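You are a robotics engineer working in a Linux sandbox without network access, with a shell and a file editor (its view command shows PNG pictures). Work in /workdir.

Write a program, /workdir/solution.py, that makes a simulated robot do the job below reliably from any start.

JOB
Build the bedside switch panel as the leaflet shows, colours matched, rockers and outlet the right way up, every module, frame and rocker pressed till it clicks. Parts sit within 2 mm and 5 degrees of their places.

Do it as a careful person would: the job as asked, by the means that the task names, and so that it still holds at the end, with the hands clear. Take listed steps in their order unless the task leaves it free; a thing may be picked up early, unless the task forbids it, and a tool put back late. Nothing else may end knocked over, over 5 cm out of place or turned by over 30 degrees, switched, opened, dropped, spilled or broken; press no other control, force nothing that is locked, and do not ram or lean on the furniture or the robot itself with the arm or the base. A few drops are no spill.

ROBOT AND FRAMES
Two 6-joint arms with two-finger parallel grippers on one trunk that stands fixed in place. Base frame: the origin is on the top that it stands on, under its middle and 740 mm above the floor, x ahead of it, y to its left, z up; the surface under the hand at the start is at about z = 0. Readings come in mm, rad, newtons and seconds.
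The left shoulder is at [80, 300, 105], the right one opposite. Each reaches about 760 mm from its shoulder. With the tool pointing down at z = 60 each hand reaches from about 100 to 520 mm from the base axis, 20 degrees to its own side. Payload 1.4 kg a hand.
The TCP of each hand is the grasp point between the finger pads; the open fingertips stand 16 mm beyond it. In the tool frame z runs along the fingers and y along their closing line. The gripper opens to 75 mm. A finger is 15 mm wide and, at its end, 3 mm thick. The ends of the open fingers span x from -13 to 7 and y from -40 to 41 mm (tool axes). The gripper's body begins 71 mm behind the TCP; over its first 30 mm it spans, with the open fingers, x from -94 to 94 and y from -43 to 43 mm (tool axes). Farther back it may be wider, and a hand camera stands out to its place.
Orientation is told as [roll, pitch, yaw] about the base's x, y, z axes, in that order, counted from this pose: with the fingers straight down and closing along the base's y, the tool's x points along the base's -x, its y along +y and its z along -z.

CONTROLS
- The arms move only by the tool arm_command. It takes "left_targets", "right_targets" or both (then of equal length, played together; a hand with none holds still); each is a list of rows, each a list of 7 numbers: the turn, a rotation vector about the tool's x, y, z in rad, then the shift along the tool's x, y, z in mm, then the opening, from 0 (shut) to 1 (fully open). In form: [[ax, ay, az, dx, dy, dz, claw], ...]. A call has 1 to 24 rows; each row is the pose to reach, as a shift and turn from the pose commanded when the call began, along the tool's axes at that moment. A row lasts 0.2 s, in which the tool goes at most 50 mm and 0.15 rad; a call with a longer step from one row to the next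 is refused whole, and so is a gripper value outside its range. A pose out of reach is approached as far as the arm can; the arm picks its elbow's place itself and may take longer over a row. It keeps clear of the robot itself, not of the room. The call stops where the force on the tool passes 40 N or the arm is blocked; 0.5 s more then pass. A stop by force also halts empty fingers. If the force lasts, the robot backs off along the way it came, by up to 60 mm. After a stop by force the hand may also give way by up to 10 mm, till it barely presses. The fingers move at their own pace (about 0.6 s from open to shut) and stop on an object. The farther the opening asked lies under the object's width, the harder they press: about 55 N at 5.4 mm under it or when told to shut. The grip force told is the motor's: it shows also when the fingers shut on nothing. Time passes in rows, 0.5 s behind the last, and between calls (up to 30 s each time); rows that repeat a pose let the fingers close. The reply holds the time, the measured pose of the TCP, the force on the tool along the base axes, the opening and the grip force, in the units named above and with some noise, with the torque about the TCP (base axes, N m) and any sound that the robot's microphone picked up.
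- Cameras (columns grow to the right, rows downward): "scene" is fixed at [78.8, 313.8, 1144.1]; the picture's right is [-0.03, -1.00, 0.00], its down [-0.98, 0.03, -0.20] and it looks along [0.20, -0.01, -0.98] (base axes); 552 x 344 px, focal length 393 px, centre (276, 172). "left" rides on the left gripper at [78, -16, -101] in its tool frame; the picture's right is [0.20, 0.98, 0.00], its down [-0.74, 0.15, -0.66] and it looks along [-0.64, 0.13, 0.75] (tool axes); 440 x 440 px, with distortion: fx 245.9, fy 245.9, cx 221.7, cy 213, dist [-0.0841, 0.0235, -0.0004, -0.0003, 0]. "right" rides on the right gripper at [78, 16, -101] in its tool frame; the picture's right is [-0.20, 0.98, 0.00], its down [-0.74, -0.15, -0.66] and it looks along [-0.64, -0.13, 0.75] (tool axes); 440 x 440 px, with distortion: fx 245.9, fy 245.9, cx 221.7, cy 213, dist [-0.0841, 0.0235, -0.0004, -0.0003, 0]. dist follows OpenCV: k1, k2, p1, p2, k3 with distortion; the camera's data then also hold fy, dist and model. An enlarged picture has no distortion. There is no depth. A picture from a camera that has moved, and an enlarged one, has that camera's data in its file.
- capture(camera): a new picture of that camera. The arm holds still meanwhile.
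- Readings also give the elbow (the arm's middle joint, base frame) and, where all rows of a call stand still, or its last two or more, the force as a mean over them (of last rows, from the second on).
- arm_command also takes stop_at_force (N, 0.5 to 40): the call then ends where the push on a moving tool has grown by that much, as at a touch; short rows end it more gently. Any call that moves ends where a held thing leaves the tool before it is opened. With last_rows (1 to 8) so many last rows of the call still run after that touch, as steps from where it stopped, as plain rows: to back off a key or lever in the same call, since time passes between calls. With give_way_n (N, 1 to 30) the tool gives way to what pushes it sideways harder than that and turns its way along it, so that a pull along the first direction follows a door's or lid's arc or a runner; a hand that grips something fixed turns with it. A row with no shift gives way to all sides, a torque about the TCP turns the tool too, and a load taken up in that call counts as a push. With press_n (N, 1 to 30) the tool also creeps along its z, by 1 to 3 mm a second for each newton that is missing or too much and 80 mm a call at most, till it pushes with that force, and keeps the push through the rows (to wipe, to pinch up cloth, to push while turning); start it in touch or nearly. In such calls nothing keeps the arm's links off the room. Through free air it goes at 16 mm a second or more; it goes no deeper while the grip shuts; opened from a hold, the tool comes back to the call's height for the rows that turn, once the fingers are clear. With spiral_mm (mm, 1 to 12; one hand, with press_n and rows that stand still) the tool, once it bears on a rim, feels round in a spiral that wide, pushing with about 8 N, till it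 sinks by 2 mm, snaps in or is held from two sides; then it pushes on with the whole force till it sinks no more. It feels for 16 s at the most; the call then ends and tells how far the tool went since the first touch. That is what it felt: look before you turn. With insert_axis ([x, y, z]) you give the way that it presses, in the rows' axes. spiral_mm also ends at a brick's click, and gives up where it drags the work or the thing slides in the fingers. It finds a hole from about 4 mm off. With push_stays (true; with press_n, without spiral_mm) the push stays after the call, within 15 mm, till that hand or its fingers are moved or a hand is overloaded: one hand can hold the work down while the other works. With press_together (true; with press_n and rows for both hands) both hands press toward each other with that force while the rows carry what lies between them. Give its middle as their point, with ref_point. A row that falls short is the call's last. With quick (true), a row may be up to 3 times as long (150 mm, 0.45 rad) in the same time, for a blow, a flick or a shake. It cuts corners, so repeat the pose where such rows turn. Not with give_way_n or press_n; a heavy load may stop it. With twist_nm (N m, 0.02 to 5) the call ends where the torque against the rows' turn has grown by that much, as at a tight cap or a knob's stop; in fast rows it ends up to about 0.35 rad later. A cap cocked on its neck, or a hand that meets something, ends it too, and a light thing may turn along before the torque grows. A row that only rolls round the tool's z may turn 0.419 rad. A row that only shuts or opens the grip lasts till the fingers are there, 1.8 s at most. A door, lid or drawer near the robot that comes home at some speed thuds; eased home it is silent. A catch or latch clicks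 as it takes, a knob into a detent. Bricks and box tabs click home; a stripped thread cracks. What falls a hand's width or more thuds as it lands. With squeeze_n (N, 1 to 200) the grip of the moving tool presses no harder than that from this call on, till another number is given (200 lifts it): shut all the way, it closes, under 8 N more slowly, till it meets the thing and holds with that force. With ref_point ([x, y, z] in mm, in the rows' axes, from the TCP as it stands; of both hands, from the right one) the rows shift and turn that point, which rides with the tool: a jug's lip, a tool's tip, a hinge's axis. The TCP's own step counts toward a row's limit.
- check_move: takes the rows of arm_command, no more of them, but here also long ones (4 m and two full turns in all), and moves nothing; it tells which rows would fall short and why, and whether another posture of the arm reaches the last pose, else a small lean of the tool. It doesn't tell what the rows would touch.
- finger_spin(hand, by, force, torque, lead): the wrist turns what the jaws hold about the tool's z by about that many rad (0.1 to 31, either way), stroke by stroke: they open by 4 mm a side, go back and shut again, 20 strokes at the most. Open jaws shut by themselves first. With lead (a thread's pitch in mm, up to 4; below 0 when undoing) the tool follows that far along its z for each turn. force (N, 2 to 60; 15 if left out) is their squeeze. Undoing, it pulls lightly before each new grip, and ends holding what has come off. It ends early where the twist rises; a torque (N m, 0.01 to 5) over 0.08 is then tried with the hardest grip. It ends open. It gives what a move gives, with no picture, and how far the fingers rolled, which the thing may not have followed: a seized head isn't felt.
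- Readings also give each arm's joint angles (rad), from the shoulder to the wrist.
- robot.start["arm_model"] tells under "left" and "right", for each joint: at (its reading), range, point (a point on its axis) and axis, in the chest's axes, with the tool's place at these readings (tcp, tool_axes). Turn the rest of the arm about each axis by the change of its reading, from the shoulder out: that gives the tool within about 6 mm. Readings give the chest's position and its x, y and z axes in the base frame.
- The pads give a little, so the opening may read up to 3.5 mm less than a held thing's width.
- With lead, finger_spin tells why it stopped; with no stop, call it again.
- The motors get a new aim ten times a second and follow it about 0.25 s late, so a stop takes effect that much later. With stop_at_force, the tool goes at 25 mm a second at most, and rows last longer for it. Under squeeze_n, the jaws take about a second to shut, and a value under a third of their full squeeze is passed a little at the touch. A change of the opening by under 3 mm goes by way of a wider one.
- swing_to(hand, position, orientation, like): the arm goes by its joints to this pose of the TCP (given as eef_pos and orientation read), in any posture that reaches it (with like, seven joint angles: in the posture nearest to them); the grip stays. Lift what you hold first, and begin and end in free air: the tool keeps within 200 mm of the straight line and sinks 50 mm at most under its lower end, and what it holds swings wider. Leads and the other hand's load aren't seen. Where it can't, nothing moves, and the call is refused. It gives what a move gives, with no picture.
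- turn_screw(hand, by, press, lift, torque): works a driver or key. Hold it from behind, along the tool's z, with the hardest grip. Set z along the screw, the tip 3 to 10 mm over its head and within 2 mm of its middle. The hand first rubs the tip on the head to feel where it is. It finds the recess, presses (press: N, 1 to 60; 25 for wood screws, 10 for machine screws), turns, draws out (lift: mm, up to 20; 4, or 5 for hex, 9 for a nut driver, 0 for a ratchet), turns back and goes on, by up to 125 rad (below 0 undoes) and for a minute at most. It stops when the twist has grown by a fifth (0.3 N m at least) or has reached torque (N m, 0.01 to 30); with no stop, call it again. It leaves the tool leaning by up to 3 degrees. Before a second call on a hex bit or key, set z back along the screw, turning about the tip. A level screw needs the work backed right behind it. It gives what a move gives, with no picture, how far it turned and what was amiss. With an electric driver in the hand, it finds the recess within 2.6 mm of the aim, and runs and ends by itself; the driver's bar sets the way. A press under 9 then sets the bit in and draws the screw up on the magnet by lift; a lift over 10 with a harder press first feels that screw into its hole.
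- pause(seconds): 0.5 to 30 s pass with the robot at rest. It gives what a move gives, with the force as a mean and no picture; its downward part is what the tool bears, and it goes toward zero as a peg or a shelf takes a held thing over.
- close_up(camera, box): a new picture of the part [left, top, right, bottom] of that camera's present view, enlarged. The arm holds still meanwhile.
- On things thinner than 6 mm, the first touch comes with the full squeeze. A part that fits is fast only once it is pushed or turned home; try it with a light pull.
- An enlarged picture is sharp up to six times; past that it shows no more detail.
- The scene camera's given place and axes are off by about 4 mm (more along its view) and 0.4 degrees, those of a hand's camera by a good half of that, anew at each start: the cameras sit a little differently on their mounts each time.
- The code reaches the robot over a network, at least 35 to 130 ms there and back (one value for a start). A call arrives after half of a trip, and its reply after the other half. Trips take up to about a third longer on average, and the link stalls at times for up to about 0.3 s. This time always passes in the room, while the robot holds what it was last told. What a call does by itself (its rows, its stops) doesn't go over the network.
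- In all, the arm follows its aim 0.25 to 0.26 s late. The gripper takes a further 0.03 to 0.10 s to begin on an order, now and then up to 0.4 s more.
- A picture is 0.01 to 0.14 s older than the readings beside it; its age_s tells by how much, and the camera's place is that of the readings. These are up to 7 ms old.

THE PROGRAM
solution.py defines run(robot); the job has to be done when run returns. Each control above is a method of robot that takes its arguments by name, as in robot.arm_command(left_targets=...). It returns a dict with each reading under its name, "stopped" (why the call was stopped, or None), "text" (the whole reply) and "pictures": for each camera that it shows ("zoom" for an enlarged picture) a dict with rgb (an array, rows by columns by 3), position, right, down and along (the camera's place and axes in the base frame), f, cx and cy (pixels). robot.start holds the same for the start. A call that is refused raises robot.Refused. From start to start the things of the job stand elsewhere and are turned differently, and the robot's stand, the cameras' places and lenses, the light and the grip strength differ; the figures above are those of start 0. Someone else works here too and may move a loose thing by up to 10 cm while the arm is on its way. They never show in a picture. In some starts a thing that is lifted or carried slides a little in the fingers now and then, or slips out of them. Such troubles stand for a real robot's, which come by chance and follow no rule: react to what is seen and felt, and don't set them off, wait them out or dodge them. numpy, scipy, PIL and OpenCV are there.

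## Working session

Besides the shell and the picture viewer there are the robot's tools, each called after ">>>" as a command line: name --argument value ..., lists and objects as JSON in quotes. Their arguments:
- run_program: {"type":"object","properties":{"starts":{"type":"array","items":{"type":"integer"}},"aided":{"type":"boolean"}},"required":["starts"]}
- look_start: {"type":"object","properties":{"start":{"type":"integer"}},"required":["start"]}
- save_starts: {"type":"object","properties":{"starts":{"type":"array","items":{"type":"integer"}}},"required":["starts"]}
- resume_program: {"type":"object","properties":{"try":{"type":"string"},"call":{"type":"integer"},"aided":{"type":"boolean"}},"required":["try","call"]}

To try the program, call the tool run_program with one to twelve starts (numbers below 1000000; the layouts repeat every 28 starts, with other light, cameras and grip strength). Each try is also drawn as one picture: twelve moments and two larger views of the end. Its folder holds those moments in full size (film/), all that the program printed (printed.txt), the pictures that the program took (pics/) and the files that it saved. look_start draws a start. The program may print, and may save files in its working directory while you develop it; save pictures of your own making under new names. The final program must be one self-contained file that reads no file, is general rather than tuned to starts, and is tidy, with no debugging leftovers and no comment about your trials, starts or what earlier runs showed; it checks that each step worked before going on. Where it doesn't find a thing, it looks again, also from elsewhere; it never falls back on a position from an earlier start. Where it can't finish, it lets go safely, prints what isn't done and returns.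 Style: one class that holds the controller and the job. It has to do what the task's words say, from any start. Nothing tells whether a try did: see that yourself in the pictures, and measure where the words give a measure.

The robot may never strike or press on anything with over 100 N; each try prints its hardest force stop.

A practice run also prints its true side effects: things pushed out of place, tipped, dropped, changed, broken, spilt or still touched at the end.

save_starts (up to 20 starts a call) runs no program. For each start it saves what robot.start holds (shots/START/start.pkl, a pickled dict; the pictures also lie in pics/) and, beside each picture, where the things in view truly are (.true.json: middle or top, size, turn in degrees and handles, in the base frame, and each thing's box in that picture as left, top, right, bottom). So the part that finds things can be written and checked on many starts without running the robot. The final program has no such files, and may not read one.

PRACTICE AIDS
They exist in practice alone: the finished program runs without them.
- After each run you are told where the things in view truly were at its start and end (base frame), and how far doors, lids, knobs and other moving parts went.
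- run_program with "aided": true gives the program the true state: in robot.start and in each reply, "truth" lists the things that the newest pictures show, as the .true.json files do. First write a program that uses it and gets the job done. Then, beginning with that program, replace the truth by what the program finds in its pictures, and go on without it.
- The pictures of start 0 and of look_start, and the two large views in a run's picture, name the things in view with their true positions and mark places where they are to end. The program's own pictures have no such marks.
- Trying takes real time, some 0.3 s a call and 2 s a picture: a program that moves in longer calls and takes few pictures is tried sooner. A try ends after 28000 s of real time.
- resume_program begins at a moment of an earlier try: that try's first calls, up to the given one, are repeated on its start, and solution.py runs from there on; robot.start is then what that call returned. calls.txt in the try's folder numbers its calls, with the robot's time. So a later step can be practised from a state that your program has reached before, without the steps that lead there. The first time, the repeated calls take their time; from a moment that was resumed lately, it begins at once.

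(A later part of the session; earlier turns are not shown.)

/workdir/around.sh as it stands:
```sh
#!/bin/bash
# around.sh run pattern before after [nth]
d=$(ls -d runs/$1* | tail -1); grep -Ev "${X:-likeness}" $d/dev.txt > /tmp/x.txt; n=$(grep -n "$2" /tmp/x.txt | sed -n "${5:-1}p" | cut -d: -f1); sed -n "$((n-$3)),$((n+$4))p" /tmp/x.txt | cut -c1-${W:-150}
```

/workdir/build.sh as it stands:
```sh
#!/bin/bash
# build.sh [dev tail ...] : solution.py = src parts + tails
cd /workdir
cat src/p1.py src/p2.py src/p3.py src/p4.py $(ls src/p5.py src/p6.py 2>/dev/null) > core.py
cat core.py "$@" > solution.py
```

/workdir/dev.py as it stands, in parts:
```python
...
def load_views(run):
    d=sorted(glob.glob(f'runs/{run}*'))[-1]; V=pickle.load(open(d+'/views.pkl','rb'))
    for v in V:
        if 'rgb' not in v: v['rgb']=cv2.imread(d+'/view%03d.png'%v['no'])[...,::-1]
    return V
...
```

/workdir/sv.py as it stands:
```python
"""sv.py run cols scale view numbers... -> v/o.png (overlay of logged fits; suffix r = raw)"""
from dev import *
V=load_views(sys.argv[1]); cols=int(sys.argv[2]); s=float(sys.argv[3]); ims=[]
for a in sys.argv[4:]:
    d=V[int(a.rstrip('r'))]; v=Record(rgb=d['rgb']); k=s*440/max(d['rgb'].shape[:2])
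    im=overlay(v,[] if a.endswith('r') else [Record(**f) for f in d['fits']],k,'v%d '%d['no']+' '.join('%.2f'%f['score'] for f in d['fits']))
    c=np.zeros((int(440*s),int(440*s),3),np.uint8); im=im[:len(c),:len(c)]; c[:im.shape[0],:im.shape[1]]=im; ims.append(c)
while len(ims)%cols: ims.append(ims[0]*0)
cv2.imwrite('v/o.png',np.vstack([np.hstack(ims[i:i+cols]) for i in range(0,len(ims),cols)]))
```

```bash
cd /workdir; cp -r src old/src_025; export X='likeness|fit v'; for s in 41 54 47; do grep -Ev "$X" runs/025_start$s/dev.txt | grep -B3 "! arm_command.*out of reach" | cut -c1-215 | sed 's/approached as far as the arm can//'; done; grep -h "check_move" runs/025*/dev.txt | grep -o "row [0-9]*: [^;)]*" | sed 's/row [0-9]*: //' | sort | uniq -c
```

```text
 459  1131     ! check_move {'left hand would fall short': 'row 3, 4 (row 3: the arm would meet the other arm; short by 23.0 mm and 0.052 rad; another posture of the arm reaches the last pose)'}
 460  1131     ! check_move {'left hand would fall short': 'row 3, 4 (row 3: the arm would meet the other arm; short by 23.0 mm and 0.052 rad; another posture of the arm reaches the last pose)'}
 461  1131     ! check_move {'left hand would fall short': 'row 3, 4 (row 3: the arm would meet the other arm; short by 23.0 mm and 0.052 rad; another posture of the arm reaches the last pose)'}
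 462  1134     ! arm_command {'left hand out of reach, ': 'row 2 (row 2: the arm would meet the other arm; short by 8.0 mm and 0.017 rad)'}
--
 467  1134     ! check_move {'left hand would fall short': 'row 1, 2 (row 1: the arm would meet the other arm; short by 21.0 mm and 0.035 rad; another posture of the arm reaches the last pose)'}
 467  1134     resync left
 468  1134       REFUSED swing_to it found no way there; nothing moved
 469  1136     ! arm_command {'left hand out of reach, ': 'row 1 (row 1: the arm would meet the other arm; short by 16.0 mm and 0.035 rad)'}
 547  1368   look v129 left f 548
 547  1368   recognise blue rocker 1.84 (105 -166 3 24deg up 1.00) err 1.8 -4.2 0.5deg foot 0 tilt 0
 547  1368   note blue rocker 1.84 (106 -165 0 24deg up 1.00) err 3.3 -3.2 0.5deg foot 0 tilt 0
 548  1369   ! arm_command {'left hand out of reach, ': "row 3 (row 3: the arm would meet the robot's body; short by 6.0 mm and 0.017 rad)"}
--
 615  1531 take yellow rocker
 615  1531   way left z [ 0.2  -0.   -0.98] y [-0. -1.  0.] at [-3. -0. 20.] open 64 effort 1.9 rest 1.2
 616  1531   ! check_move {'left hand would fall short': 'row 14, 20, 21 (row 14: joint 6 at its end (1 is at the shoulder); short by 15.0 mm and 3.421 rad; another posture of the arm reaches the last pose)'}
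 620  1546   ! arm_command {'left hand out of reach, ': 'row 13 (row 13: the arm would meet the other arm; short by 5.0 mm and 0.0 rad)'}
 386   928     ! check_move {'right hand would fall short': 'row 4 (row 4: the arm would meet the other arm; short by 20.0 mm and 0.07 rad; another posture of the arm reaches the last pose)'}
 387   928     ! check_move {'right hand would fall short': 'row 4 (row 4: the arm would meet the other arm; short by 20.0 mm and 0.07 rad; another posture of the arm reaches the last pose)'}
 388   928     ! check_move {'right hand would fall short': 'row 4 (row 4: the arm would meet the other arm; short by 20.0 mm and 0.07 rad; another posture of the arm reaches the last pose)'}
 389   931     ! arm_command {'right hand out of reach, ': 'row 4 (row 4: the arm would meet the other arm; short by 13.0 mm and 0.052 rad)'}
--
 614  1475   ! check_move {'left hand would fall short': 'row 15 (row 15: the arm would meet the other arm; short by 4.0 mm and 0.0 rad; another posture of the arm reaches the last pose)'}
 615  1475   ! check_move {'left hand would fall short': 'row 15 (row 15: the arm would meet the other arm; short by 4.0 mm and 0.0 rad; another posture of the arm reaches the last pose)'}
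 616  1475   ! check_move {'left hand would fall short': 'row 16 (row 16: the arm would meet the other arm; short by 4.0 mm and 0.0 rad; another posture of the arm reaches the last pose)'}
 618  1481   ! arm_command {'left hand out of reach, ': 'row 15 (row 15: the arm would meet the other arm; short by 4.0 mm and 0.0 rad)'}
    118 joint 4 at its end (1 is at the shoulder
      4 joint 4, 6 at its end (1 is at the shoulder
     83 joint 6 at its end (1 is at the shoulder
     17 the arm would meet the other arm
      2 the arm would meet the robot's body
```

```bash
cd /workdir && export X='likeness|fit v|settled|held off| box |look v'; W=150 ./around.sh 025_start44 "DROP outlet" 6 75
```

```text
 319   716   grip 0 -> 43.4
 319   716   lose outlet [360.42 667.22  18.71]
 320   718   stroke to h 24.0 F 0.0: at [-0.3 -0.7 20.5] [-0.2  0.1  0.1] force [2.0, 2.0, -0.3] w 43.4
 321   718 deliver left
 321   718   insert left (129 0 28)
 323   723     ! arm_command {'heard': 'thud'}
 324   724     DROP outlet at [420.8, 398.3, 157.1]
 324   724     raised RuntimeError('left arm: the held thing left the tool (scripted)')
 324   724   raised RuntimeError('left arm: the held thing left the tool (scripted)')
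 324   724 lose outlet [420.93 398.12  30.  ]
 324   724 search outlet
 324   724   resync left
 326   726   ! check_move {'left hand would fall short': 'row 21, 22, 23, 24 (row 21: joint 4 at its end (1 is at the shoulder); short by 11.0 mm and 
 328   737   travelled left [-0.88 -0.21  0.17 -0.09  0.86 -1.83] [328. 216. 282.]
 329   737   hunt v89 outlet [420.93 398.12  30.  ] 150
 330   737     recognise outlet None None
 330   737     recognise outlet None None
 330   737     recognise outlet None None
 330   737     recognise outlet None None
 330   737     recognise outlet None None
 330   737     recognise outlet None None
 331   737   ! check_move {'left hand would fall short': 'row 13, 14, 15, 16, 17, 18, 19, 20, 21, 22, 23, 24 (row 13: joint 6 at its end (1 is at the 
 334   757   travelled left [ 1.3  -0.21  0.17 -0.09 -0.86  1.83] [271. 488. 284.]
 335   757   hunt v91 outlet [420.93 398.12  30.  ] 170
 336   757     recognise outlet None None
 336   757     recognise outlet None None
 336   757     recognise outlet None None
 336   757     recognise outlet None None
 336   757     recognise outlet None None
 336   757     recognise outlet None None
 337   757   ! check_move {'left hand would fall short': 'row 13, 14, 15, 16, 17, 18, 19, 20, 21, 22, 23, 24 (row 13: joint 6 at its end (1 is at the 
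 340   778   travelled left [-1.15 -0.21  0.17 -0.09  0.86 -1.83] [297. 149. 283.]
 341   778   hunt v93 outlet [420.93 398.12  30.  ] 190
 342   778     recognise outlet None None
 342   778     recognise outlet None None
 342   778     recognise outlet None None
 342   778     recognise outlet None None
 342   778     recognise outlet None None
 342   778     recognise outlet None None
 344   786   travelled left [-0.41 -0.21  0.17 -0.09  0.86 -1.83] [337. 345. 284.]
 345   786   hunt v95 outlet [420.93 398.12  30.  ] 210
 346   786     recognise outlet None None
 346   786     recognise outlet None None
 346   786     recognise outlet None None
 346   786     recognise outlet None None
 346   786     recognise outlet None None
 346   786     recognise outlet None None
 348   795   travelled left [-1.03 -0.21  0.17 -0.09  0.86 -1.83] [313. 177. 283.]
 349   795   scan v97
 351   800   travelled left [-0.16 -0.21  0.17 -0.09  0.86 -1.83] [317. 414. 284.]
 352   800   scan v98
 353   800   ! check_move {'left hand would fall short': 'row 18 (row 18: joint 4 at its end (1 is at the shoulder); short by 24.0 mm and 5.917 rad; a
 355   810   travelled left [ 0.14 -0.21  0.17 -0.09 -0.86  1.83] [317. 184. 285.]
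 356   810   scan v99
 358   817   travelled left [ 0.   -0.45  0.12 -0.15  0.    0.  ] [248. 299. 243.]
 360   822   travelled right [ 0.5  -0.21  0.17 -0.09  0.86 -1.83] [198. -53. 282.]
 361   822   scan v100
 363   825   travelled right [ 0.82 -0.21  0.01 -0.25  0.86 -1.83] [137.   0. 332.]
 364   825   scan v101
 366   831   travelled right [ 0.   -0.45  0.12 -0.15  0.    0.  ] [ 249. -299.  242.]
 368   836   travelled left [ 0.08 -0.21  0.17 -0.09  0.86 -1.83] [282. 473. 284.]
 369   836   scan v102
 371   842   travelled left [-0.72 -0.21  0.17 -0.09  0.86 -1.83] [337. 263. 282.]
 372   842   scan v103
 373   842   ! check_move {'left hand would fall short': 'row 17 (row 17: joint 4 at its end (1 is at the shoulder); short by 10.0 mm and 6.004 rad; a
 376   859   travelled left [-0.07 -0.21  0.17 -0.09 -0.86  1.83] [285. 131. 284.]
 377   859   scan v104
 379   864   travelled left [ 1.19 -0.21  0.01 -0.25 -0.86  1.83] [304. 495. 340.]
 380   864   scan v105
 383   874   travelled left [ 0.   -0.45  0.12 -0.15  0.    0.  ] [250. 299. 245.]
 385   878   travelled right [ 0.24 -0.21  0.01 -0.25  0.86 -1.83] [287. -87. 335.]
 386   878   scan v106
 386   878   raised RuntimeError('it is nowhere to be seen')
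 386   878 search outlet
 388   884   travelled right [ 0.   -0.45  0.12 -0.15  0.    0.  ] [ 249. -300.  243.]
 391   893   travelled left [-0.89 -0.21  0.17 -0.09  0.86 -1.83] [326. 214. 285.]
 392   893   hunt v107 outlet [420.93 398.12  30.  ] 150
 393   893     recognise outlet None None
 393   893     recognise outlet None None
 393   893     recognise outlet None None
 393   893     recognise outlet None None
 393   893     recognise outlet None None
```

```bash
cd /workdir && export OMP_NUM_THREADS=1; python3 - <<'E'
from dev import *
V=load_views('025_start44')
for i in (88,89,91,93,95,107): print(i,V[i]['truth']['outlet'])
E
python3 sv.py 025_start44 4 0.8 89r 90 91r 92 93r 94 95r 96; grep -Ev 'likeness|fit v|settled|held off| box |look v|None None|check_move|scan|hunt' runs/025_start44/dev.txt | sed -n '/ 393  /,$p' | head -0;  grep -Ev 'likeness|fit v|settled|held off| box |look v|None None|check_move|scan|hunt|travelled' runs/025_start44/dev.txt | awk '$1>390' | head -70 | cut -c1-150
```

```text
88 {'name': 'outlet module', 'centre': [363.0, 667.0, 39.0], 'size': [45.0, 45.0, 37.0], 'yaw': 4.0, 'tilt': 0, 'foot_top_z': [21.0, 58.0]}
89 {'name': 'outlet module', 'centre': [427.0, 459.0, 30.0], 'size': [45.0, 45.0, 37.0], 'yaw': -21.0, 'tilt': 0, 'foot_top_z': [12.0, 49.0]}
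91 {'name': 'outlet module', 'centre': [427.0, 459.0, 30.0], 'size': [45.0, 45.0, 37.0], 'yaw': -21.0, 'tilt': 0, 'foot_top_z': [12.0, 49.0]}
93 {'name': 'outlet module', 'centre': [427.0, 459.0, 30.0], 'size': [45.0, 45.0, 37.0], 'yaw': -21.0, 'tilt': 0, 'foot_top_z': [12.0, 49.0]}
95 {'name': 'outlet module', 'centre': [427.0, 459.0, 30.0], 'size': [45.0, 45.0, 37.0], 'yaw': -21.0, 'tilt': 0, 'foot_top_z': [12.0, 49.0]}
107 {'name': 'outlet module', 'centre': [427.0, 459.0, 30.0], 'size': [45.0, 45.0, 37.0], 'yaw': -21.0, 'tilt': 0, 'foot_top_z': [12.0, 49.0]}
 450  1040   raised RuntimeError('it is nowhere to be seen')
 450  1040 search outlet
 512  1198   raised RuntimeError('it is nowhere to be seen')
 512  1198 search outlet
 573  1351   raised RuntimeError('it is nowhere to be seen')
 573  1351 search outlet
 636  1515   raised RuntimeError('it is nowhere to be seen')
 636  1515 search outlet
 704  1682   raised RuntimeError('it is nowhere to be seen')
 704  1682 search outlet
 768  1846   raised RuntimeError('it is nowhere to be seen')
 768  1846 search outlet
 832  2002   raised RuntimeError('it is nowhere to be seen')
 832  2002 search outlet
 897  2172   raised RuntimeError('it is nowhere to be seen')
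 897  2172 RESULT outlet False
 897  2172 take frame 1
 897  2172   way left z [ 0.  0. -1.] y [0. 1. 0.] at [  0. -32.  22.] open 39 effort 0.7 rest 0.7
 905  2183   lose frame 1 [443.79 482.24   6.  ]
 905  2183 search frame 1
 911  2196     recognise frame 1 1.65 (446 484 -1 88deg up 1.00) err 0.1 -4.1 -0.4deg foot 0 tilt 0
 911  2196     recognise frame 1 1.62 (446 483 1 -92deg up 1.00) err -0.3 -4.7 -0.5deg foot 0 tilt 0
 911  2196     recognise frame 1 1.53 (445 482 3 -2deg up 1.00) err -1.1 -5.9 -0.3deg foot 0 tilt 0
 911  2196   note frame 1 1.65 (446 484 0 88deg up 1.00) err -0.2 -4.3 -0.4deg foot 0 tilt 0
 911  2196 take frame 1
 911  2196   way left z [ 0.  0. -1.] y [ 1. -0.  0.] at [-33.  -1.  22.] open 39 effort 0.3 rest 0.3
 917  2208     recognise frame 1 1.35 (446 486 -0 88deg up 1.00) err 0.3 -1.7 0.3deg foot 0 tilt 0
 917  2208     recognise frame 1 1.35 (446 486 -1 178deg up 1.00) err 0.4 -1.6 0.2deg foot 0 tilt 0
 917  2208   note frame 1 1.35 (446 486 0 178deg up 1.00) err 0.0 -1.9 0.2deg foot 0 tilt 0
 917  2208 take frame 1
 917  2208   way left z [ 0.  0. -1.] y [-0. -1.  0.] at [-1. 32. 22.] open 39 effort 0.6 rest 0.6
 923  2217     recognise frame 1 1.36 (445 484 -1 -92deg up 1.00) err 0.4 -3.0 -0.0deg foot 0 tilt 0
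 925  2217   note frame 1 1.36 (445 484 0 -92deg up 1.00) err -0.0 -3.4 -0.0deg foot 0 tilt 0
 925  2217 take frame 1
 925  2217   way left z [ 0.  0. -1.] y [-1.  0.  0.] at [32.  0. 22.] open 39 effort 1.0 rest 1.0
 931  2225     recognise frame 1 1.45 (445 483 -1 -2deg up 1.00) err 0.3 -3.3 -0.2deg foot 0 tilt 0
 933  2225     recognise frame 1 1.45 (445 483 -1 -92deg up 1.00) err 1.3 -3.3 -0.2deg foot 0 tilt 0
 934  2225   note frame 1 1.45 (445 482 0 -2deg up 1.00) err 1.0 -3.6 -0.2deg foot 0 tilt 0
 934  2225 take frame 1
 934  2225   way left z [ 0.  0. -1.] y [0. 1. 0.] at [  0. -33.  22.] open 39 effort 3.3 rest 3.3
 940  2235     recognise frame 1 1.41 (433 469 0 87deg up 1.00) err 0.5 -2.9 -0.6deg foot 0 tilt 0
 944  2235   note frame 1 1.41 (434 469 0 87deg up 1.00) err 0.5 -2.9 -0.6deg foot 0 tilt 0
 944  2235 take frame 1
 944  2235   way left z [ 0.  0. -1.] y [ 1. -0.  0.] at [-33.  -0.  22.] open 39 effort 3.6 rest 3.6
 950  2244     recognise frame 1 1.48 (433 469 -1 -3deg up 1.00) err 0.9 -3.4 -0.6deg foot 0 tilt 0
 952  2244     recognise frame 1 1.50 (433 469 -1 -3deg up 1.00) err 0.8 -3.4 -0.6deg foot 0 tilt 0
 952  2244   note frame 1 1.50 (433 468 0 -3deg up 1.00) err 0.5 -3.7 -0.6deg foot 0 tilt 0
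 952  2244 take frame 1
 952  2244   way left z [ 0.  0. -1.] y [-1.  0.  0.] at [32.  1. 22.] open 39 effort 3.9 rest 3.9
 958  2255     recognise frame 1 1.30 (432 470 -1 178deg up 1.00) err 0.1 -0.7 -0.3deg foot 0 tilt 0
 958  2255   note frame 1 1.30 (433 470 0 178deg up 1.00) err 0.7 -1.4 -0.3deg foot 0 tilt 0
 958  2255 take frame 1
 958  2255   way left z [ 0.  0. -1.] y [-0. -1.  0.] at [-0. 32. 22.] open 39 effort 4.3 rest 4.3
 964  2266     recognise frame 1 1.48 (433 468 -1 177deg up 1.00) err 0.7 -2.6 -0.6deg foot 0 tilt 0
 966  2266   note frame 1 1.48 (432 468 0 177deg up 1.00) err 0.1 -3.1 -0.6deg foot 0 tilt 0
 969  2284   stroke to h 0.0 F 0.8: at [ 7.2  7.  31.8] [ 2.9 -3.4 -0.3] force [1.3, 0.1, 25.4] w 39.0
 969  2284   raised RuntimeError('the fingers met something')
 969  2284 take frame 1
 969  2284   way left z [ 0.  0. -1.] y [-0. -1.  0.] at [-1. 32. 22.] open 39 effort 6.6 rest 6.6
 979  2288   lose frame 1 [432.08 467.94   6.  ]
 979  2288 search frame 1
 985  2303     recognise frame 1 1.67 (421 463 -3 90deg up 1.00) err 0.9 -2.0 -0.3deg foot 0 tilt 0
 985  2303     recognise frame 1 1.63 (421 462 -1 -90deg up 1.00) err 0.5 -2.9 -0.4deg foot 0 tilt 0
 985  2303     recognise frame 1 1.62 (420 462 -1 -0deg up 1.00) err 0.4 -3.0 -0.2deg foot 0 tilt 0
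 985  2303   note frame 1 1.67 (420 461 0 90deg up 1.00) err 0.0 -3.6 -0.3deg foot 0 tilt 0
 985  2303 take frame 1
 985  2303   way left z [ 0.  0. -1.] y [0. 1. 0.] at [  0. -32.  22.] open 39 effort 6.9 rest 6.9
 992  2320     recognise frame 1 1.62 (421 464 -2 90deg up 1.00) err 0.8 -1.3 -0.9deg foot 0 tilt 0
 993  2320   note frame 1 1.62 (421 463 0 90deg up 1.00) err 1.3 -2.3 -0.9deg foot 0 tilt 0
 996  2336   stroke to h 0.0 F 0.8: at [ -7.9 -13.5  26.7] [-3.1 -0.  -0.1] force [-1.4, -1.3, 29.8] w 39.4
```

View /workdir/v/o.png

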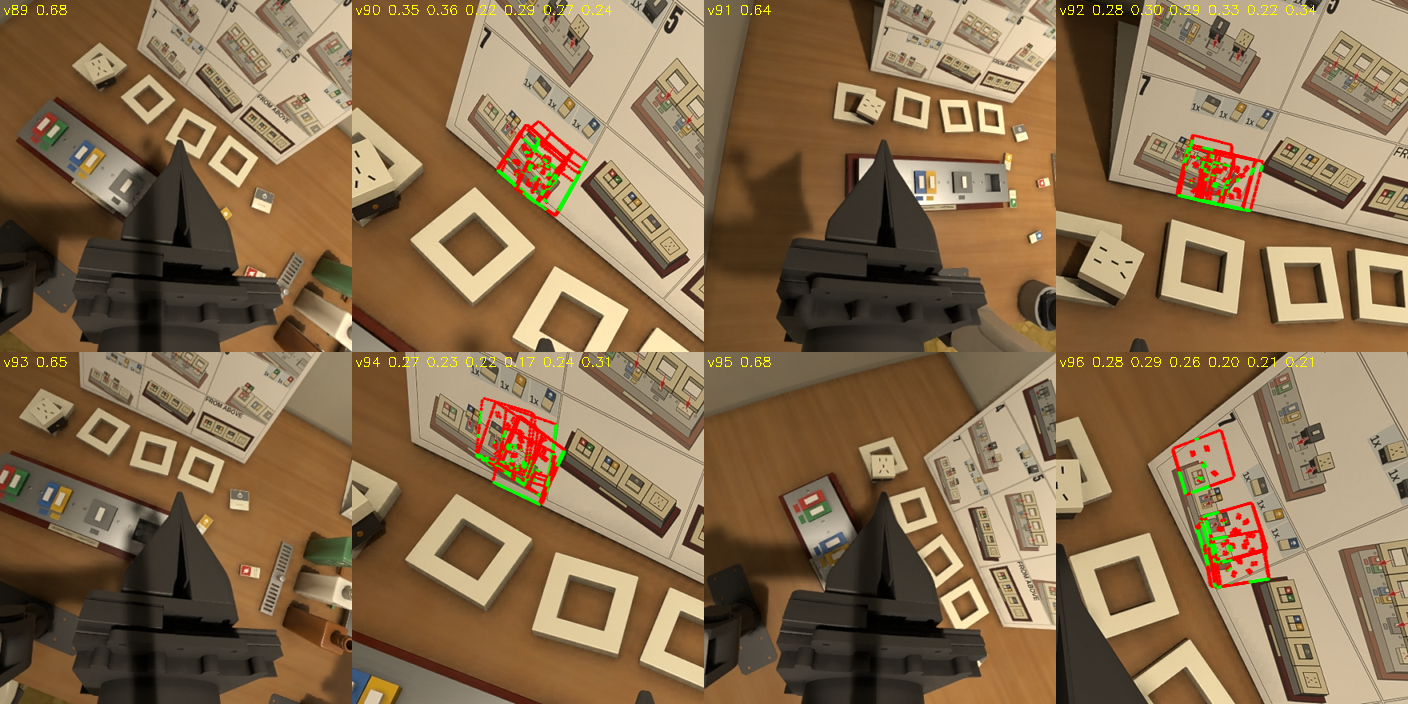

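```bash
cd /workdir && wc -l src/* && cat build.sh && cat src/p1* src/p2*
```

```text
  217 src/p1.py
  233 src/p2.py
  266 src/p3.py
  268 src/p4.py
  254 src/p5.py
  373 src/p6.py
 1611 total
#!/bin/bash
# build.sh [dev tail ...] : solution.py = src parts + tails
cd /workdir
cat src/p1.py src/p2.py src/p3.py src/p4.py $(ls src/p5.py src/p6.py 2>/dev/null) > core.py
cat core.py "$@" > solution.py
"""Builds the bedside switch panel: six modules, four cover frames, five rockers.

Lengths are in mm, angles in rad, forces in N. A pose is a 4 x 4 matrix in the base frame. A part's
own frame has its origin in the middle of its underside, y toward the panel's upper edge and z up.
"""
import re
from contextlib import suppress
from functools import lru_cache
from itertools import product
from types import SimpleNamespace as Record

import cv2
import numpy as np
from numpy.linalg import inv, norm
from scipy.linalg import block_diag
from scipy.spatial import ConvexHull
from scipy.spatial.transform import Rotation

# ---------------------------------------------------------------------------------------- geometry

QUARTER = np.pi / 2
UP = np.array([0.0, 0.0, 1.0])


def rx(a):
    c, s = np.cos(a), np.sin(a)
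    return np.array([[1, 0, 0], [0, c, -s], [0, s, c]])


def ry(a):
    c, s = np.cos(a), np.sin(a)
    return np.array([[c, 0, s], [0, 1, 0], [-s, 0, c]])


def rz(a):
    c, s = np.cos(a), np.sin(a)
    return np.array([[c, -s, 0], [s, c, 0], [0, 0, 1]])


def unit(a):
    return a / np.maximum(norm(a, axis=-1, keepdims=True), 1e-9)


def pose(turn=None, place=(0, 0, 0)):
    T = np.eye(4)
    T[:3, 3] = place
    if turn is not None:
        T[:3, :3] = turn
    return T


def flat(x, y, yaw=0.0, z=0.0):
    """The pose of something that stands upright."""
    return pose(rz(yaw), (x, y, z))


def yaw_of(T):
    return np.arctan2(T[1, 0] - T[0, 1], T[0, 0] + T[1, 1])


def lean_of(T):
    """The angle between a pose's z axis and the vertical, up or down."""
    return np.arccos(min(abs(T[2, 2]), 1))


def lifted(T, height):
    return pose(place=height * UP) @ T


def apply(T, points):
    return np.asarray(points, float) @ T[:3, :3].T + T[:3, 3]


def nudge(T, step):
    """T shifted by step[:3] and turned about its origin by step[3:], both in the outer frame."""
    return pose(Rotation.from_rotvec(step[3:]).as_matrix() @ T[:3, :3], T[:3, 3] + step[:3])


def gap(A, B):
    """The step that nudges A onto B."""
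    return np.r_[B[:3, 3] - A[:3, 3], Rotation.from_matrix(B[:3, :3] @ A[:3, :3].T).as_rotvec()]


def spread(T, shift, turn, pivot=None):
    """Covariance of a step of T: deviations along and about T's own axes, turning about pivot."""
    K = np.kron(np.eye(2), T[:3, :3])
    if pivot is not None:
        K[:3, 3:] = np.cross(T[:3, :3].T, T[:3, 3] - pivot).T
    return K @ np.diag(np.r_[np.ones(3) * shift, np.ones(3) * turn] ** 2) @ K.T


# -------------------------------------------------------------------------------------- kinematics

HANDS = ("left", "right")
SIDE = {"left": 1, "right": -1}
ROOT = {hand: np.array([60.0, 300.0 * SIDE[hand], 105.0]) for hand in HANDS}
DOWN = np.diag([-1.0, 1.0, -1.0])
UPPER_ARM, FOREARM, WRIST = 264.0, np.array([245.0, 0.0, 60.0]), 74.0
TOOL = np.array([44.0, 0.0, 166.3])
LOWEST = np.array([-2.58, -1.535, 0.035 - QUARTER, -1.535 - QUARTER, -1.535, -2.059])
HIGHEST = np.array([2.58, 2.059, 3.054 - QUARTER, 1.535 - QUARTER, 1.535, 2.059])
STIFFNESS = np.array([80.0, 80.0, 80.0, 10.0, 10.0, 10.0]) * 1000  # N mm / rad
STRAIGHT = np.arctan2(FOREARM[2], FOREARM[0]) - QUARTER  # the elbow's angle when stretched
OPEN = 75.0
TIP = np.array([[-3.7, 0.0, 15.5], [6.8, 0.0, 15.5]])  # the corners of a fingertip
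PAD = np.array([0.5, 0.0, 12.0])  # the point between the fingers by which parts are held


def chain(hand, q, shift=0.0):
    """Forward kinematics: a point on each joint's axis, the axes, and the tool's pose."""
    yaw = rz(q[0])
    upper, fore, wrist = (yaw @ ry(a) for a in np.cumsum(q[1:4]))
    tool = wrist @ rx(q[4]) @ rz(q[5]) @ DOWN
    links = [ROOT[hand] + shift, 20 * yaw[:, 0], UPPER_ARM * upper[:, 2], fore @ FOREARM,
             -WRIST * wrist[:, 2], np.zeros(3)]
    points = np.cumsum(links, axis=0)
    axes = np.array([UP, yaw[:, 1], yaw[:, 1], yaw[:, 1], wrist[:, 0], -tool[:, 2]])
    return Record(points=points, axes=axes, tool=pose(tool, points[5] + tool @ TOOL))


def solve(hand, T):
    """Inverse kinematics with the elbow up; None where the pose is too far away."""
    w = T[:3, 3] - T[:3, :3] @ TOOL - ROOT[hand]
    yaw = np.arctan2(w[1], w[0])
    M = rz(-yaw) @ T[:3, :3] @ DOWN
    pitch = np.arctan2(M[0, 2], M[2, 2])
    r, z = np.hypot(w[0], w[1]) - 20 + WRIST * np.sin(pitch), w[2] + WRIST * np.cos(pitch)
    c = (UPPER_ARM ** 2 + r * r + z * z - FOREARM @ FOREARM) / (2 * UPPER_ARM * np.hypot(r, z))
    if abs(c) > 1:
        return None
    shoulder = QUARTER - np.arctan2(z, r) - np.arccos(c)
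    fore = STRAIGHT + QUARTER - np.arctan2(z - UPPER_ARM * np.cos(shoulder),
                                           r - UPPER_ARM * np.sin(shoulder))
    return np.array([yaw, shoulder, fore - shoulder, pitch - fore,
                     np.arcsin(np.clip(-M[1, 2], -1, 1)), np.arctan2(M[1, 0], M[1, 1])])


def slack(q):
    """How far the nearest joint is from its end, or the elbow from being too straight."""
    return -1.0 if q is None else min((q - LOWEST).min(), (HIGHEST - q).min(), q[2] - STRAIGHT - 0.2)


def yielding(hand, q, point):
    """How far the joints' aim must lie beyond q for the tool to bear down on a point with one newton."""
    arm = chain(hand, q)
    return -np.cross(arm.axes, point - arm.points)[:, 2] / STIFFNESS


def gravity_load(hand, q):
    """The arm's own weight on its shoulder and elbow, in N m, less that of a middling posture."""
    arm = chain(hand, q)
    p = arm.points
    centres = np.array([(p[1] + p[2]) / 2, (p[2] + p[3]) / 2, (p[3] + p[4]) / 2, p[4],
                        p[4] + 70 * arm.tool[:3, 2]])
    weights = np.array([1.2, 1.0, 0.45, 0.4, 0.8]) * 9.81e-3
    out = rz(q[0])[:, 0]
    return np.array([weights @ (centres - p[1]) @ out - 7.0, weights[1:] @ (centres[1:] - p[2]) @ out - 5.0])


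def sensitivity(hand, q, point):
    """How six joint offsets, two compliances and a shift of the whole arm move what it holds at a point."""
    arm = chain(hand, q)
    J = np.c_[np.cross(arm.axes, point - arm.points), arm.axes].T
    return np.c_[J, J[:, 1:3] * gravity_load(hand, q), np.eye(6, 3)]


def arm_doubt(hand):
    """The covariance of these errors. Amid the work they leave the TCP within millimetres of its reading."""
    T = pose(DOWN, (400, ROOT[hand][1], 110))
    K = np.diag(np.r_[np.radians([1.5, 1.3, 1.3, 3.0, 3.0, 3.0, 0.1, 0.2]), 3, 3, 3])
    K[8:, :8] = -sensitivity(hand, solve(hand, T), T[:3, 3])[:3, :8] @ K[:8, :8]
    return K @ K.T


def finger_edges(width):
    """Cross-sections of both fingers in the tool frame, from the tip to the root."""
    rows = [(13.4, -3.7, 0.0, 6.8, 1.7), (2.0, -14.5, 0.0, 6.9, 3.9), (-13.9, -29.1, 0.8, 6.8, 6.8),
            (-42.0, -53.7, 2.4, 7.2, 18.3), (-64.0, -72.0, 2.4, 7.2, 28.0)]
    return np.array([[[(x, side * (width / 2 + y), z) for x, y in
                       ((far, inner), (near, inner), (near, outer), (far, outer))]
                      for z, far, inner, near, outer in rows] for side in (-1, 1)])


@lru_cache(maxsize=None)
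def hand_balls(hand, width):
    """Balls (x, y, z, radius) in the tool frame that outline the gripper and its camera."""
    rings = finger_edges(width)[:, :4]
    fingers = np.concatenate([rings, (rings[:, 1:] + rings[:, :-1]) / 2], axis=1)[:, :, 2:].reshape(-1, 3)
    balls = [(*p, 2) for p in fingers]
    for side in (-1, 1):
        balls += [(x, side * (width / 2 + 16), -54, 11) for x in (-83, -55, -27, 0)]
        balls += [(x, side * 35, -72, 11) for x in (-83, -40, 0)]
    return np.array(balls + [(-44, 0, -105, 34), (88, -16 * SIDE[hand], -106, 20),
                             (45, -8 * SIDE[hand], -115, 8)], float)


def arm_balls(arm, tool_balls):
    """Balls that outline the wrist with what it carries, the base with the upper arm, and the forearm."""
    p, across, out = arm.points, arm.axes[3], arm.axes[4]
    around = np.arange(6) * np.pi / 3
    motor = p[4] + 82 * out + 25 * (np.outer(np.cos(around), across) + np.outer(np.sin(around), np.cross(out, across)))
    wrist = np.r_[np.c_[apply(arm.tool, tool_balls[:, :3]), tool_balls[:, 3]], np.c_[motor, np.full(6, 11)],
                  np.c_[[p[3], p[4], p[4] + 55 * out], np.full(3, 34)]]
    upper = np.c_[np.r_[np.linspace(p[0] - 90 * UP, p[0], 4), np.linspace(p[1], p[2], 8)], [42] * 4 + [62] + [42] * 7]
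    return wrist, upper, np.c_[np.linspace(p[2], p[3], 8), np.full(8, 34)]


def ball_distance(a, b):
    return (norm(a[:, None, :3] - b[:, :3], axis=2) - a[:, 3:] - b[:, 3]).min()


def block_distance(balls, T, size):
    """The least distance between balls and a block of this size that stands at pose T."""
    inside = np.abs(apply(inv(T), balls[:, :3]) - size[2] / 2 * UP) - np.asarray(size) / 2
    return (norm(np.maximum(inside, 0), axis=1) + np.minimum(inside.max(axis=1), 0) - balls[:, 3]).min()


# ------------------------------------------------------------------------------ shapes of the kit

COLOURS = {"wood": (128, 87, 50), "steel": (135, 130, 115), "base": (85, 28, 18),
           "cream": (195, 180, 135), "white": (200, 185, 155), "black": (28, 22, 16),
           "red": (175, 45, 32), "green": (62, 120, 55), "blue": (60, 90, 130),
           "yellow": (190, 135, 28), "grey": (92, 88, 76), "finger": (42, 36, 30)}
MATERIALS = list(COLOURS)
LOG_COLOURS = np.log(np.array(list(COLOURS.values())) + 8.0)

BOX_SIZE = (380.0, 120.0, 52.0)
PLATE = 52.0
GANGS = (-129.0, -43.0, 43.0, 129.0)
SLOTS = {"red": GANGS[0] - 11.4, "green": GANGS[0] + 11.4, "blue": GANGS[1] - 11.4,
         "yellow": GANGS[1] + 11.4, "grey": GANGS[2], "outlet": GANGS[3]}


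def rect(x, y, width, length, turn=0.0):
    corners = np.array([[-1, -1], [1, -1], [1, 1], [-1, 1]]) * [width / 2, length / 2]
    return corners @ rz(turn)[:2, :2].T + [x, y]


def prism(outline, bottom, top, colour, rounding=0.0):
    """A convex solid: its bounding planes and its edges. With top == bottom it is a print."""
    low = np.c_[outline, np.full(len(outline), bottom)]
    high = np.c_[outline, np.full(len(outline), max(top, bottom + 0.05))]
    after = np.roll(np.arange(len(low)), -1)
    normals = unit(np.cross(high[after] - high, UP))
    planes = np.r_[np.c_[normals, -(normals * high).sum(axis=1)],
                   [(0, 0, 1, -high[0, 2]), (0, 0, -1, bottom)]]
    edges = list(zip(high, high[after], normals + UP))
    if top > bottom:
        edges += zip(low, low[after], normals - UP)
        edges += zip(low[after], high[after], normals + normals[after])
    return Record(planes=planes, colour=MATERIALS.index(colour),
                  edges=[(a, b, -0.29 * rounding * out) for a, b, out in edges])


def convex(points, colour, edges=()):
    return Record(planes=np.unique(ConvexHull(points).equations.round(5), axis=0), corners=points,
                  colour=MATERIALS.index(colour), edges=[(a, b, np.zeros(3)) for a, b in edges])


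def shape(solids):
    """Solids packed for ray casting, with points along their edges one millimetre apart."""
    rows = [np.r_[a + t * unit(b - a), unit(b - a), inset] for solid in solids
            for a, b, inset in solid.edges for t in np.arange(1.2, norm(b - a) - 1.0)]
    rows = np.array(rows).reshape(-1, 9)
    return Record(planes=np.concatenate([s.planes for s in solids]),
                  counts=[len(s.planes) for s in solids], colours=np.array([s.colour for s in solids]),
                  points=rows[:, :3], tangents=rows[:, 3:6], insets=rows[:, 6:])


def joined(placed):
    """One shape from several (shape, pose) pairs."""
    def gather(pick):
        return np.concatenate([pick(m, T) for m, T in placed])
    return Record(planes=gather(lambda m, T: m.planes @ inv(T)), counts=gather(lambda m, T: m.counts),
                  colours=gather(lambda m, T: m.colours), points=gather(lambda m, T: apply(T, m.points)),
                  tangents=gather(lambda m, T: m.tangents @ T[:3, :3].T),
                  insets=gather(lambda m, T: m.insets @ T[:3, :3].T))


def cast(scene, origin, targets):
    """Depth, material and surface normal where rays toward the targets meet a shape."""
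    planes, first = scene.planes, np.r_[0, np.cumsum(scene.counts)[:-1]]
    slope = unit(targets - origin) @ planes[:, :3].T
    slope[np.abs(slope) < 1e-9] = 1e-9
    t = -(planes[:, :3] @ origin + planes[:, 3]) / slope
    inward = np.where(slope < 0, t, -1e9)
    enter = np.maximum.reduceat(inward, first, axis=1)
    leave = np.minimum.reduceat(np.where(slope > 0, t, 1e9), first, axis=1)
    enter = np.where((enter < leave) & (enter > 0), enter, 1e6)
    depth = enter.min(axis=1)
    face = np.abs(inward - depth[:, None]).argmin(axis=1)
    return depth, np.where(depth < 1e6, scene.colours[enter.argmin(axis=1)], 0), planes[face, :3]


def skin(model, size, step, least=0.0):
    """A shape and a margin of table, seen from above: for each material its points and its weight."""
    x, y = (np.arange(step / 2, side / 2 + 8, step) for side in size[:2])
    grid = np.stack(np.meshgrid(np.r_[-x, x], np.r_[-y, y], 0), axis=-1).reshape(-1, 3)
    depth, materials, _ = cast(model, 1e5 * UP, grid)
    grid[:, 2] = np.where(materials > 0, 1e5 - depth, size[2] - 4)
    shares = np.bincount(materials) / len(grid)
    weights = np.minimum(shares, 0.1) * (shares > least)
    return [(material, grid[materials == material], weight / weights.sum())
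            for material, weight in enumerate(weights) if weight]


def surface(model, size):
    """Points spread evenly over the outside of a shape, from its middle, with their materials and normals."""
    middle, step, rows = size[2] / 2 * UP, max(size) / 12, []
    ticks = [(np.arange(count) + 0.5 - count / 2) * side / count for side in size for count in [round(side / step)]]
    for axis in np.r_[np.eye(3), -np.eye(3)]:
        grid = np.stack(np.meshgrid(*[[0] if a else t for a, t in zip(axis, ticks)]), axis=-1).reshape(-1, 3)
        depth, materials, normals = cast(model, 1e5 * axis, grid + middle)
        rows.append(np.c_[1e5 * axis + depth[:, None] * unit(grid + middle - 1e5 * axis) - middle,
                          normals, materials][materials > 0])
    rows = np.concatenate(rows)
    return Record(points=rows[:, :3], normals=rows[:, 3:6], materials=rows[:, 6].astype(int))


def box_shape():
    length, width, base, hole = 346.4, 88.2, 20.0, 40.5
    holes = [(x, 42.3 if x in GANGS else 19.7) for x in SLOTS.values()]
    cuts = [-length / 2] + [x + side * w / 2 for x, w in holes for side in (-1, 1)] + [length / 2]
    solids = [prism(rect(0, side * (width + hole) / 4, length, (width - hole) / 2), base, PLATE, "steel", 0.3)
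              for side in (-1, 1)]
    solids += [prism(rect((a + b) / 2, 0, b - a, hole), base, PLATE, "steel", 0.3)
               for a, b in zip(cuts[::2], cuts[1::2])]
    solids += [prism(rect(x, 0, w, hole), base, PLATE - 27, "steel") for x, w in holes]
    solids += [prism(rect(x, -31.5, 15.75, 8.75), PLATE, PLATE, colour)
               for colour, x in SLOTS.items() if colour in COLOURS]
    return shape(solids + [prism(rect(0, 0, 378.5, 119), 0, base, "base", 1.5),
                           prism(rect(0, -52, 101, 11.8), base, base, "cream")])


def module_shape(colour, width):
    return shape([prism(rect(0, 0, width - 4, 39.4), 0, 24, "black"),
                  prism(rect(0, 0, width, 45), 24, 32, colour, 0.6),
                  prism(rect(0, 0, 10.2, 24.3), 32, 36, "white", 0.6)])


def outlet_shape():
    slots = ((6.35, 11, 0), (-6.35, 11, 0), (0, -2, 0), (7, -13, 0.525), (-7, -13, -0.525))
    return shape([prism(rect(0, 0, 41, 39.4), 0, 24, "black"), prism(rect(0, 0, 45, 45), 24, 37, "cream", 0.6)]
                 + [prism(rect(x, y, 2, 7, turn), 37, 37, "black") for x, y, turn in slots])


def frame_shape():
    outer, inner = rect(0, 0, 84, 84), rect(0, 0, 46, 46)
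    return shape([prism(np.array([outer[k - 1], outer[k], inner[k], inner[k - 1]]), 0, 12, "cream", 1.0)
                  for k in range(4)])


def rocker_shape(colour, width):
    return shape([prism(rect(0, 0, width, 44), 0, 10, "cream", 0.4),
                  prism(rect(0, 9.9, width - 3, 21.5), 10.55, 10.55, colour)])


def hand_solids(width):
    """The gripper as convex solids in the tool frame; only the fingers' front parts have edges."""
    solids = [convex(np.array([(x, y, z) for x in (-80, 7) for y in (-44, 44) for z in (-64, -100)]), "finger")]
    for rings in finger_edges(width):
        for k, (a, b) in enumerate(zip(rings, rings[1:])):
            edges = [(a[0], b[0]), (a[2], b[2])] * (k < 3) + [(a[0], a[1]), (a[1], a[2])] * (k == 0)
            solids.append(convex(np.r_[a, b], "finger", edges))
    return solids


# grip: the height on a part at which the fingers take it; span: their distance when they press it.
KINDS = {"module": dict(grip=27.0, span=31.0), "frame": dict(grip=7.0, span=63.0), "rocker": dict(grip=5.4, span=22.0)}
# A part's turn when it lies on each of its faces, and the flips that it takes from there to stand upright.
STANCES = np.array([np.eye(3), ry(QUARTER), ry(-QUARTER), rx(QUARTER), rx(-QUARTER), rx(np.pi)])
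FLIPS = (0, 1, 1, 1, 1, 2)
TILTS = (0.0, 0.2, -0.2, 0.4, -0.4, 0.55, -0.55, 0.7, 0.85, -0.7)  # of the fingers, about their closing line
SKEWS = [(yaw, roll) for roll in (0, 0.25, -0.25) for yaw in (0, 0.25, -0.25, 0.5, -0.5, 0.8, -0.8)]


def finger_pose(turn, tilt, height, offset=0.0):
    """The tool over a part's middle, or beside it along the closing line, with its tips at this height."""
    R = rz(turn * QUARTER) @ ry(-tilt) @ DOWN
    x, y, _ = R @ ([0, offset, 0] - PAD)
    return pose(R, (x, y, height - (TIP @ R.T)[:, 2].min()))


def resting(part, R, x, y):
    """The pose of a part that touches the table with this turn, its middle over (x, y)."""
    return pose(R, (*((x, y) - R[:2] @ part.middle), -(part.corners @ R[2]).min()))


def landings(part, grip):
    """How a part can be set down with the tool at pose grip on it, the fewest flips from upright first.

    Where the hand would meet the table, the part is let go leaning a little and drops onto its face.
    """
    balls = hand_balls("left", OPEN)
    balls = balls[balls[:, 3] > 2]
    centres, options = apply(grip, balls[:, :3]), []
    for flips, stance in zip(FLIPS, part.stances):
        if abs(stance[2] @ grip[:3, 1]) < 0.45 and stance[2] @ grip[:3, 2] < -0.3:
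            for lean in (0, 0.1, -0.1, 0.18, -0.18, 0.26, -0.26):
                R = stance @ Rotation.from_rotvec(lean * grip[:3, 1]).as_matrix()
                if (centres @ R[2] - balls[:, 3]).min() - (part.corners @ R[2]).min() > 7:
                    options.append(Record(flips=flips, stance=stance, turn=R))
                    break
    return options


def grasps(part):
    """The tool's poses on a part for each of its stances, with the flips that are left after setting it down."""
    found = []
    for stance, turn, tilt in product(part.stances, range(4), TILTS):
        closing = np.abs(rz(turn * QUARTER)[:, 1] @ stance)
        point = part.middle if closing[2] > 0.5 else part.grip * UP
        width, offsets = (19, (-32.5, 32.5)) if part.kind == "frame" else (round(closing @ part.size), (0,))
        for offset in offsets:
            T = pose(stance.T, point) @ finger_pose(turn, tilt, -1.0, offset)
            found.append(Record(T=T, width=width, flips=min((way.flips for way in landings(part, T)), default=3)))
    return found


def make_part(name, kind, model, size, face, seat, turns, heights):
    """face: the height of the face that is pressed; seat: its pose in the box; turns: the quarter turns
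    that leave it the same; heights: those above its seat at which it is clear of its neighbours, at
    which it would catch on a rim, and at which it comes to rest in the fingers."""
    part = Record(name=name, kind=kind, shape=model, size=size, face=face, seat=seat, turns=turns, **KINDS[kind],
                  **dict(zip(("entry", "rim", "rest"), heights)), stances=STANCES[:1 if kind == "frame" else 6],
                  middle=size[2] / 2 * UP, corners=np.array(list(product((-0.5, 0.5), (-0.5, 0.5), (0, 1)))) * size,
                  skin=skin(model, size, 1.0 if name == "outlet" else 2.0), surface=surface(model, size),
                  pose=None, sighting=None, last_seen=None, tried=[], box=None, presses=0, placed=False, seated=False)
    part.grasps = grasps(part)
    return part


def kit():
    """The parts in the leaflet's order."""
    switches = [(colour, 45.0 if x in GANGS else 22.0, x, colour in ("green", "yellow"))
                for colour, x in SLOTS.items() if colour != "outlet"]
    parts = [make_part(f"{colour} module", "module", module_shape(colour, width), (width, 45, 36), 32,
                       flat(x, 0, 0, PLATE - 24), (0, 2), (31 if second else 24, 24, 8))
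             for colour, width, x, second in switches]
    parts += [make_part("outlet", "module", outlet_shape(), (45, 45, 37), 37,
                        flat(SLOTS["outlet"], 0, 0, PLATE - 24), (0,), (24, 24, 8))]
    parts += [make_part(f"frame {k + 1}", "frame", frame_shape(), (84, 84, 12), 12,
                        flat(x, 0, 0, PLATE), (0, 1, 2, 3), (13, 13, 7) if x == SLOTS["outlet"] else (13, 8, 2))
              for k, x in enumerate(GANGS)]
    parts += [make_part(f"{colour} rocker", "rocker", rocker_shape(colour, width), (width, 44, 10), 10,
                        flat(x, 0, 0, PLATE + 8), (0,), (10, 9, 0) if second else (4, 6, 0))
              for colour, width, x, second in switches]
    return parts
```

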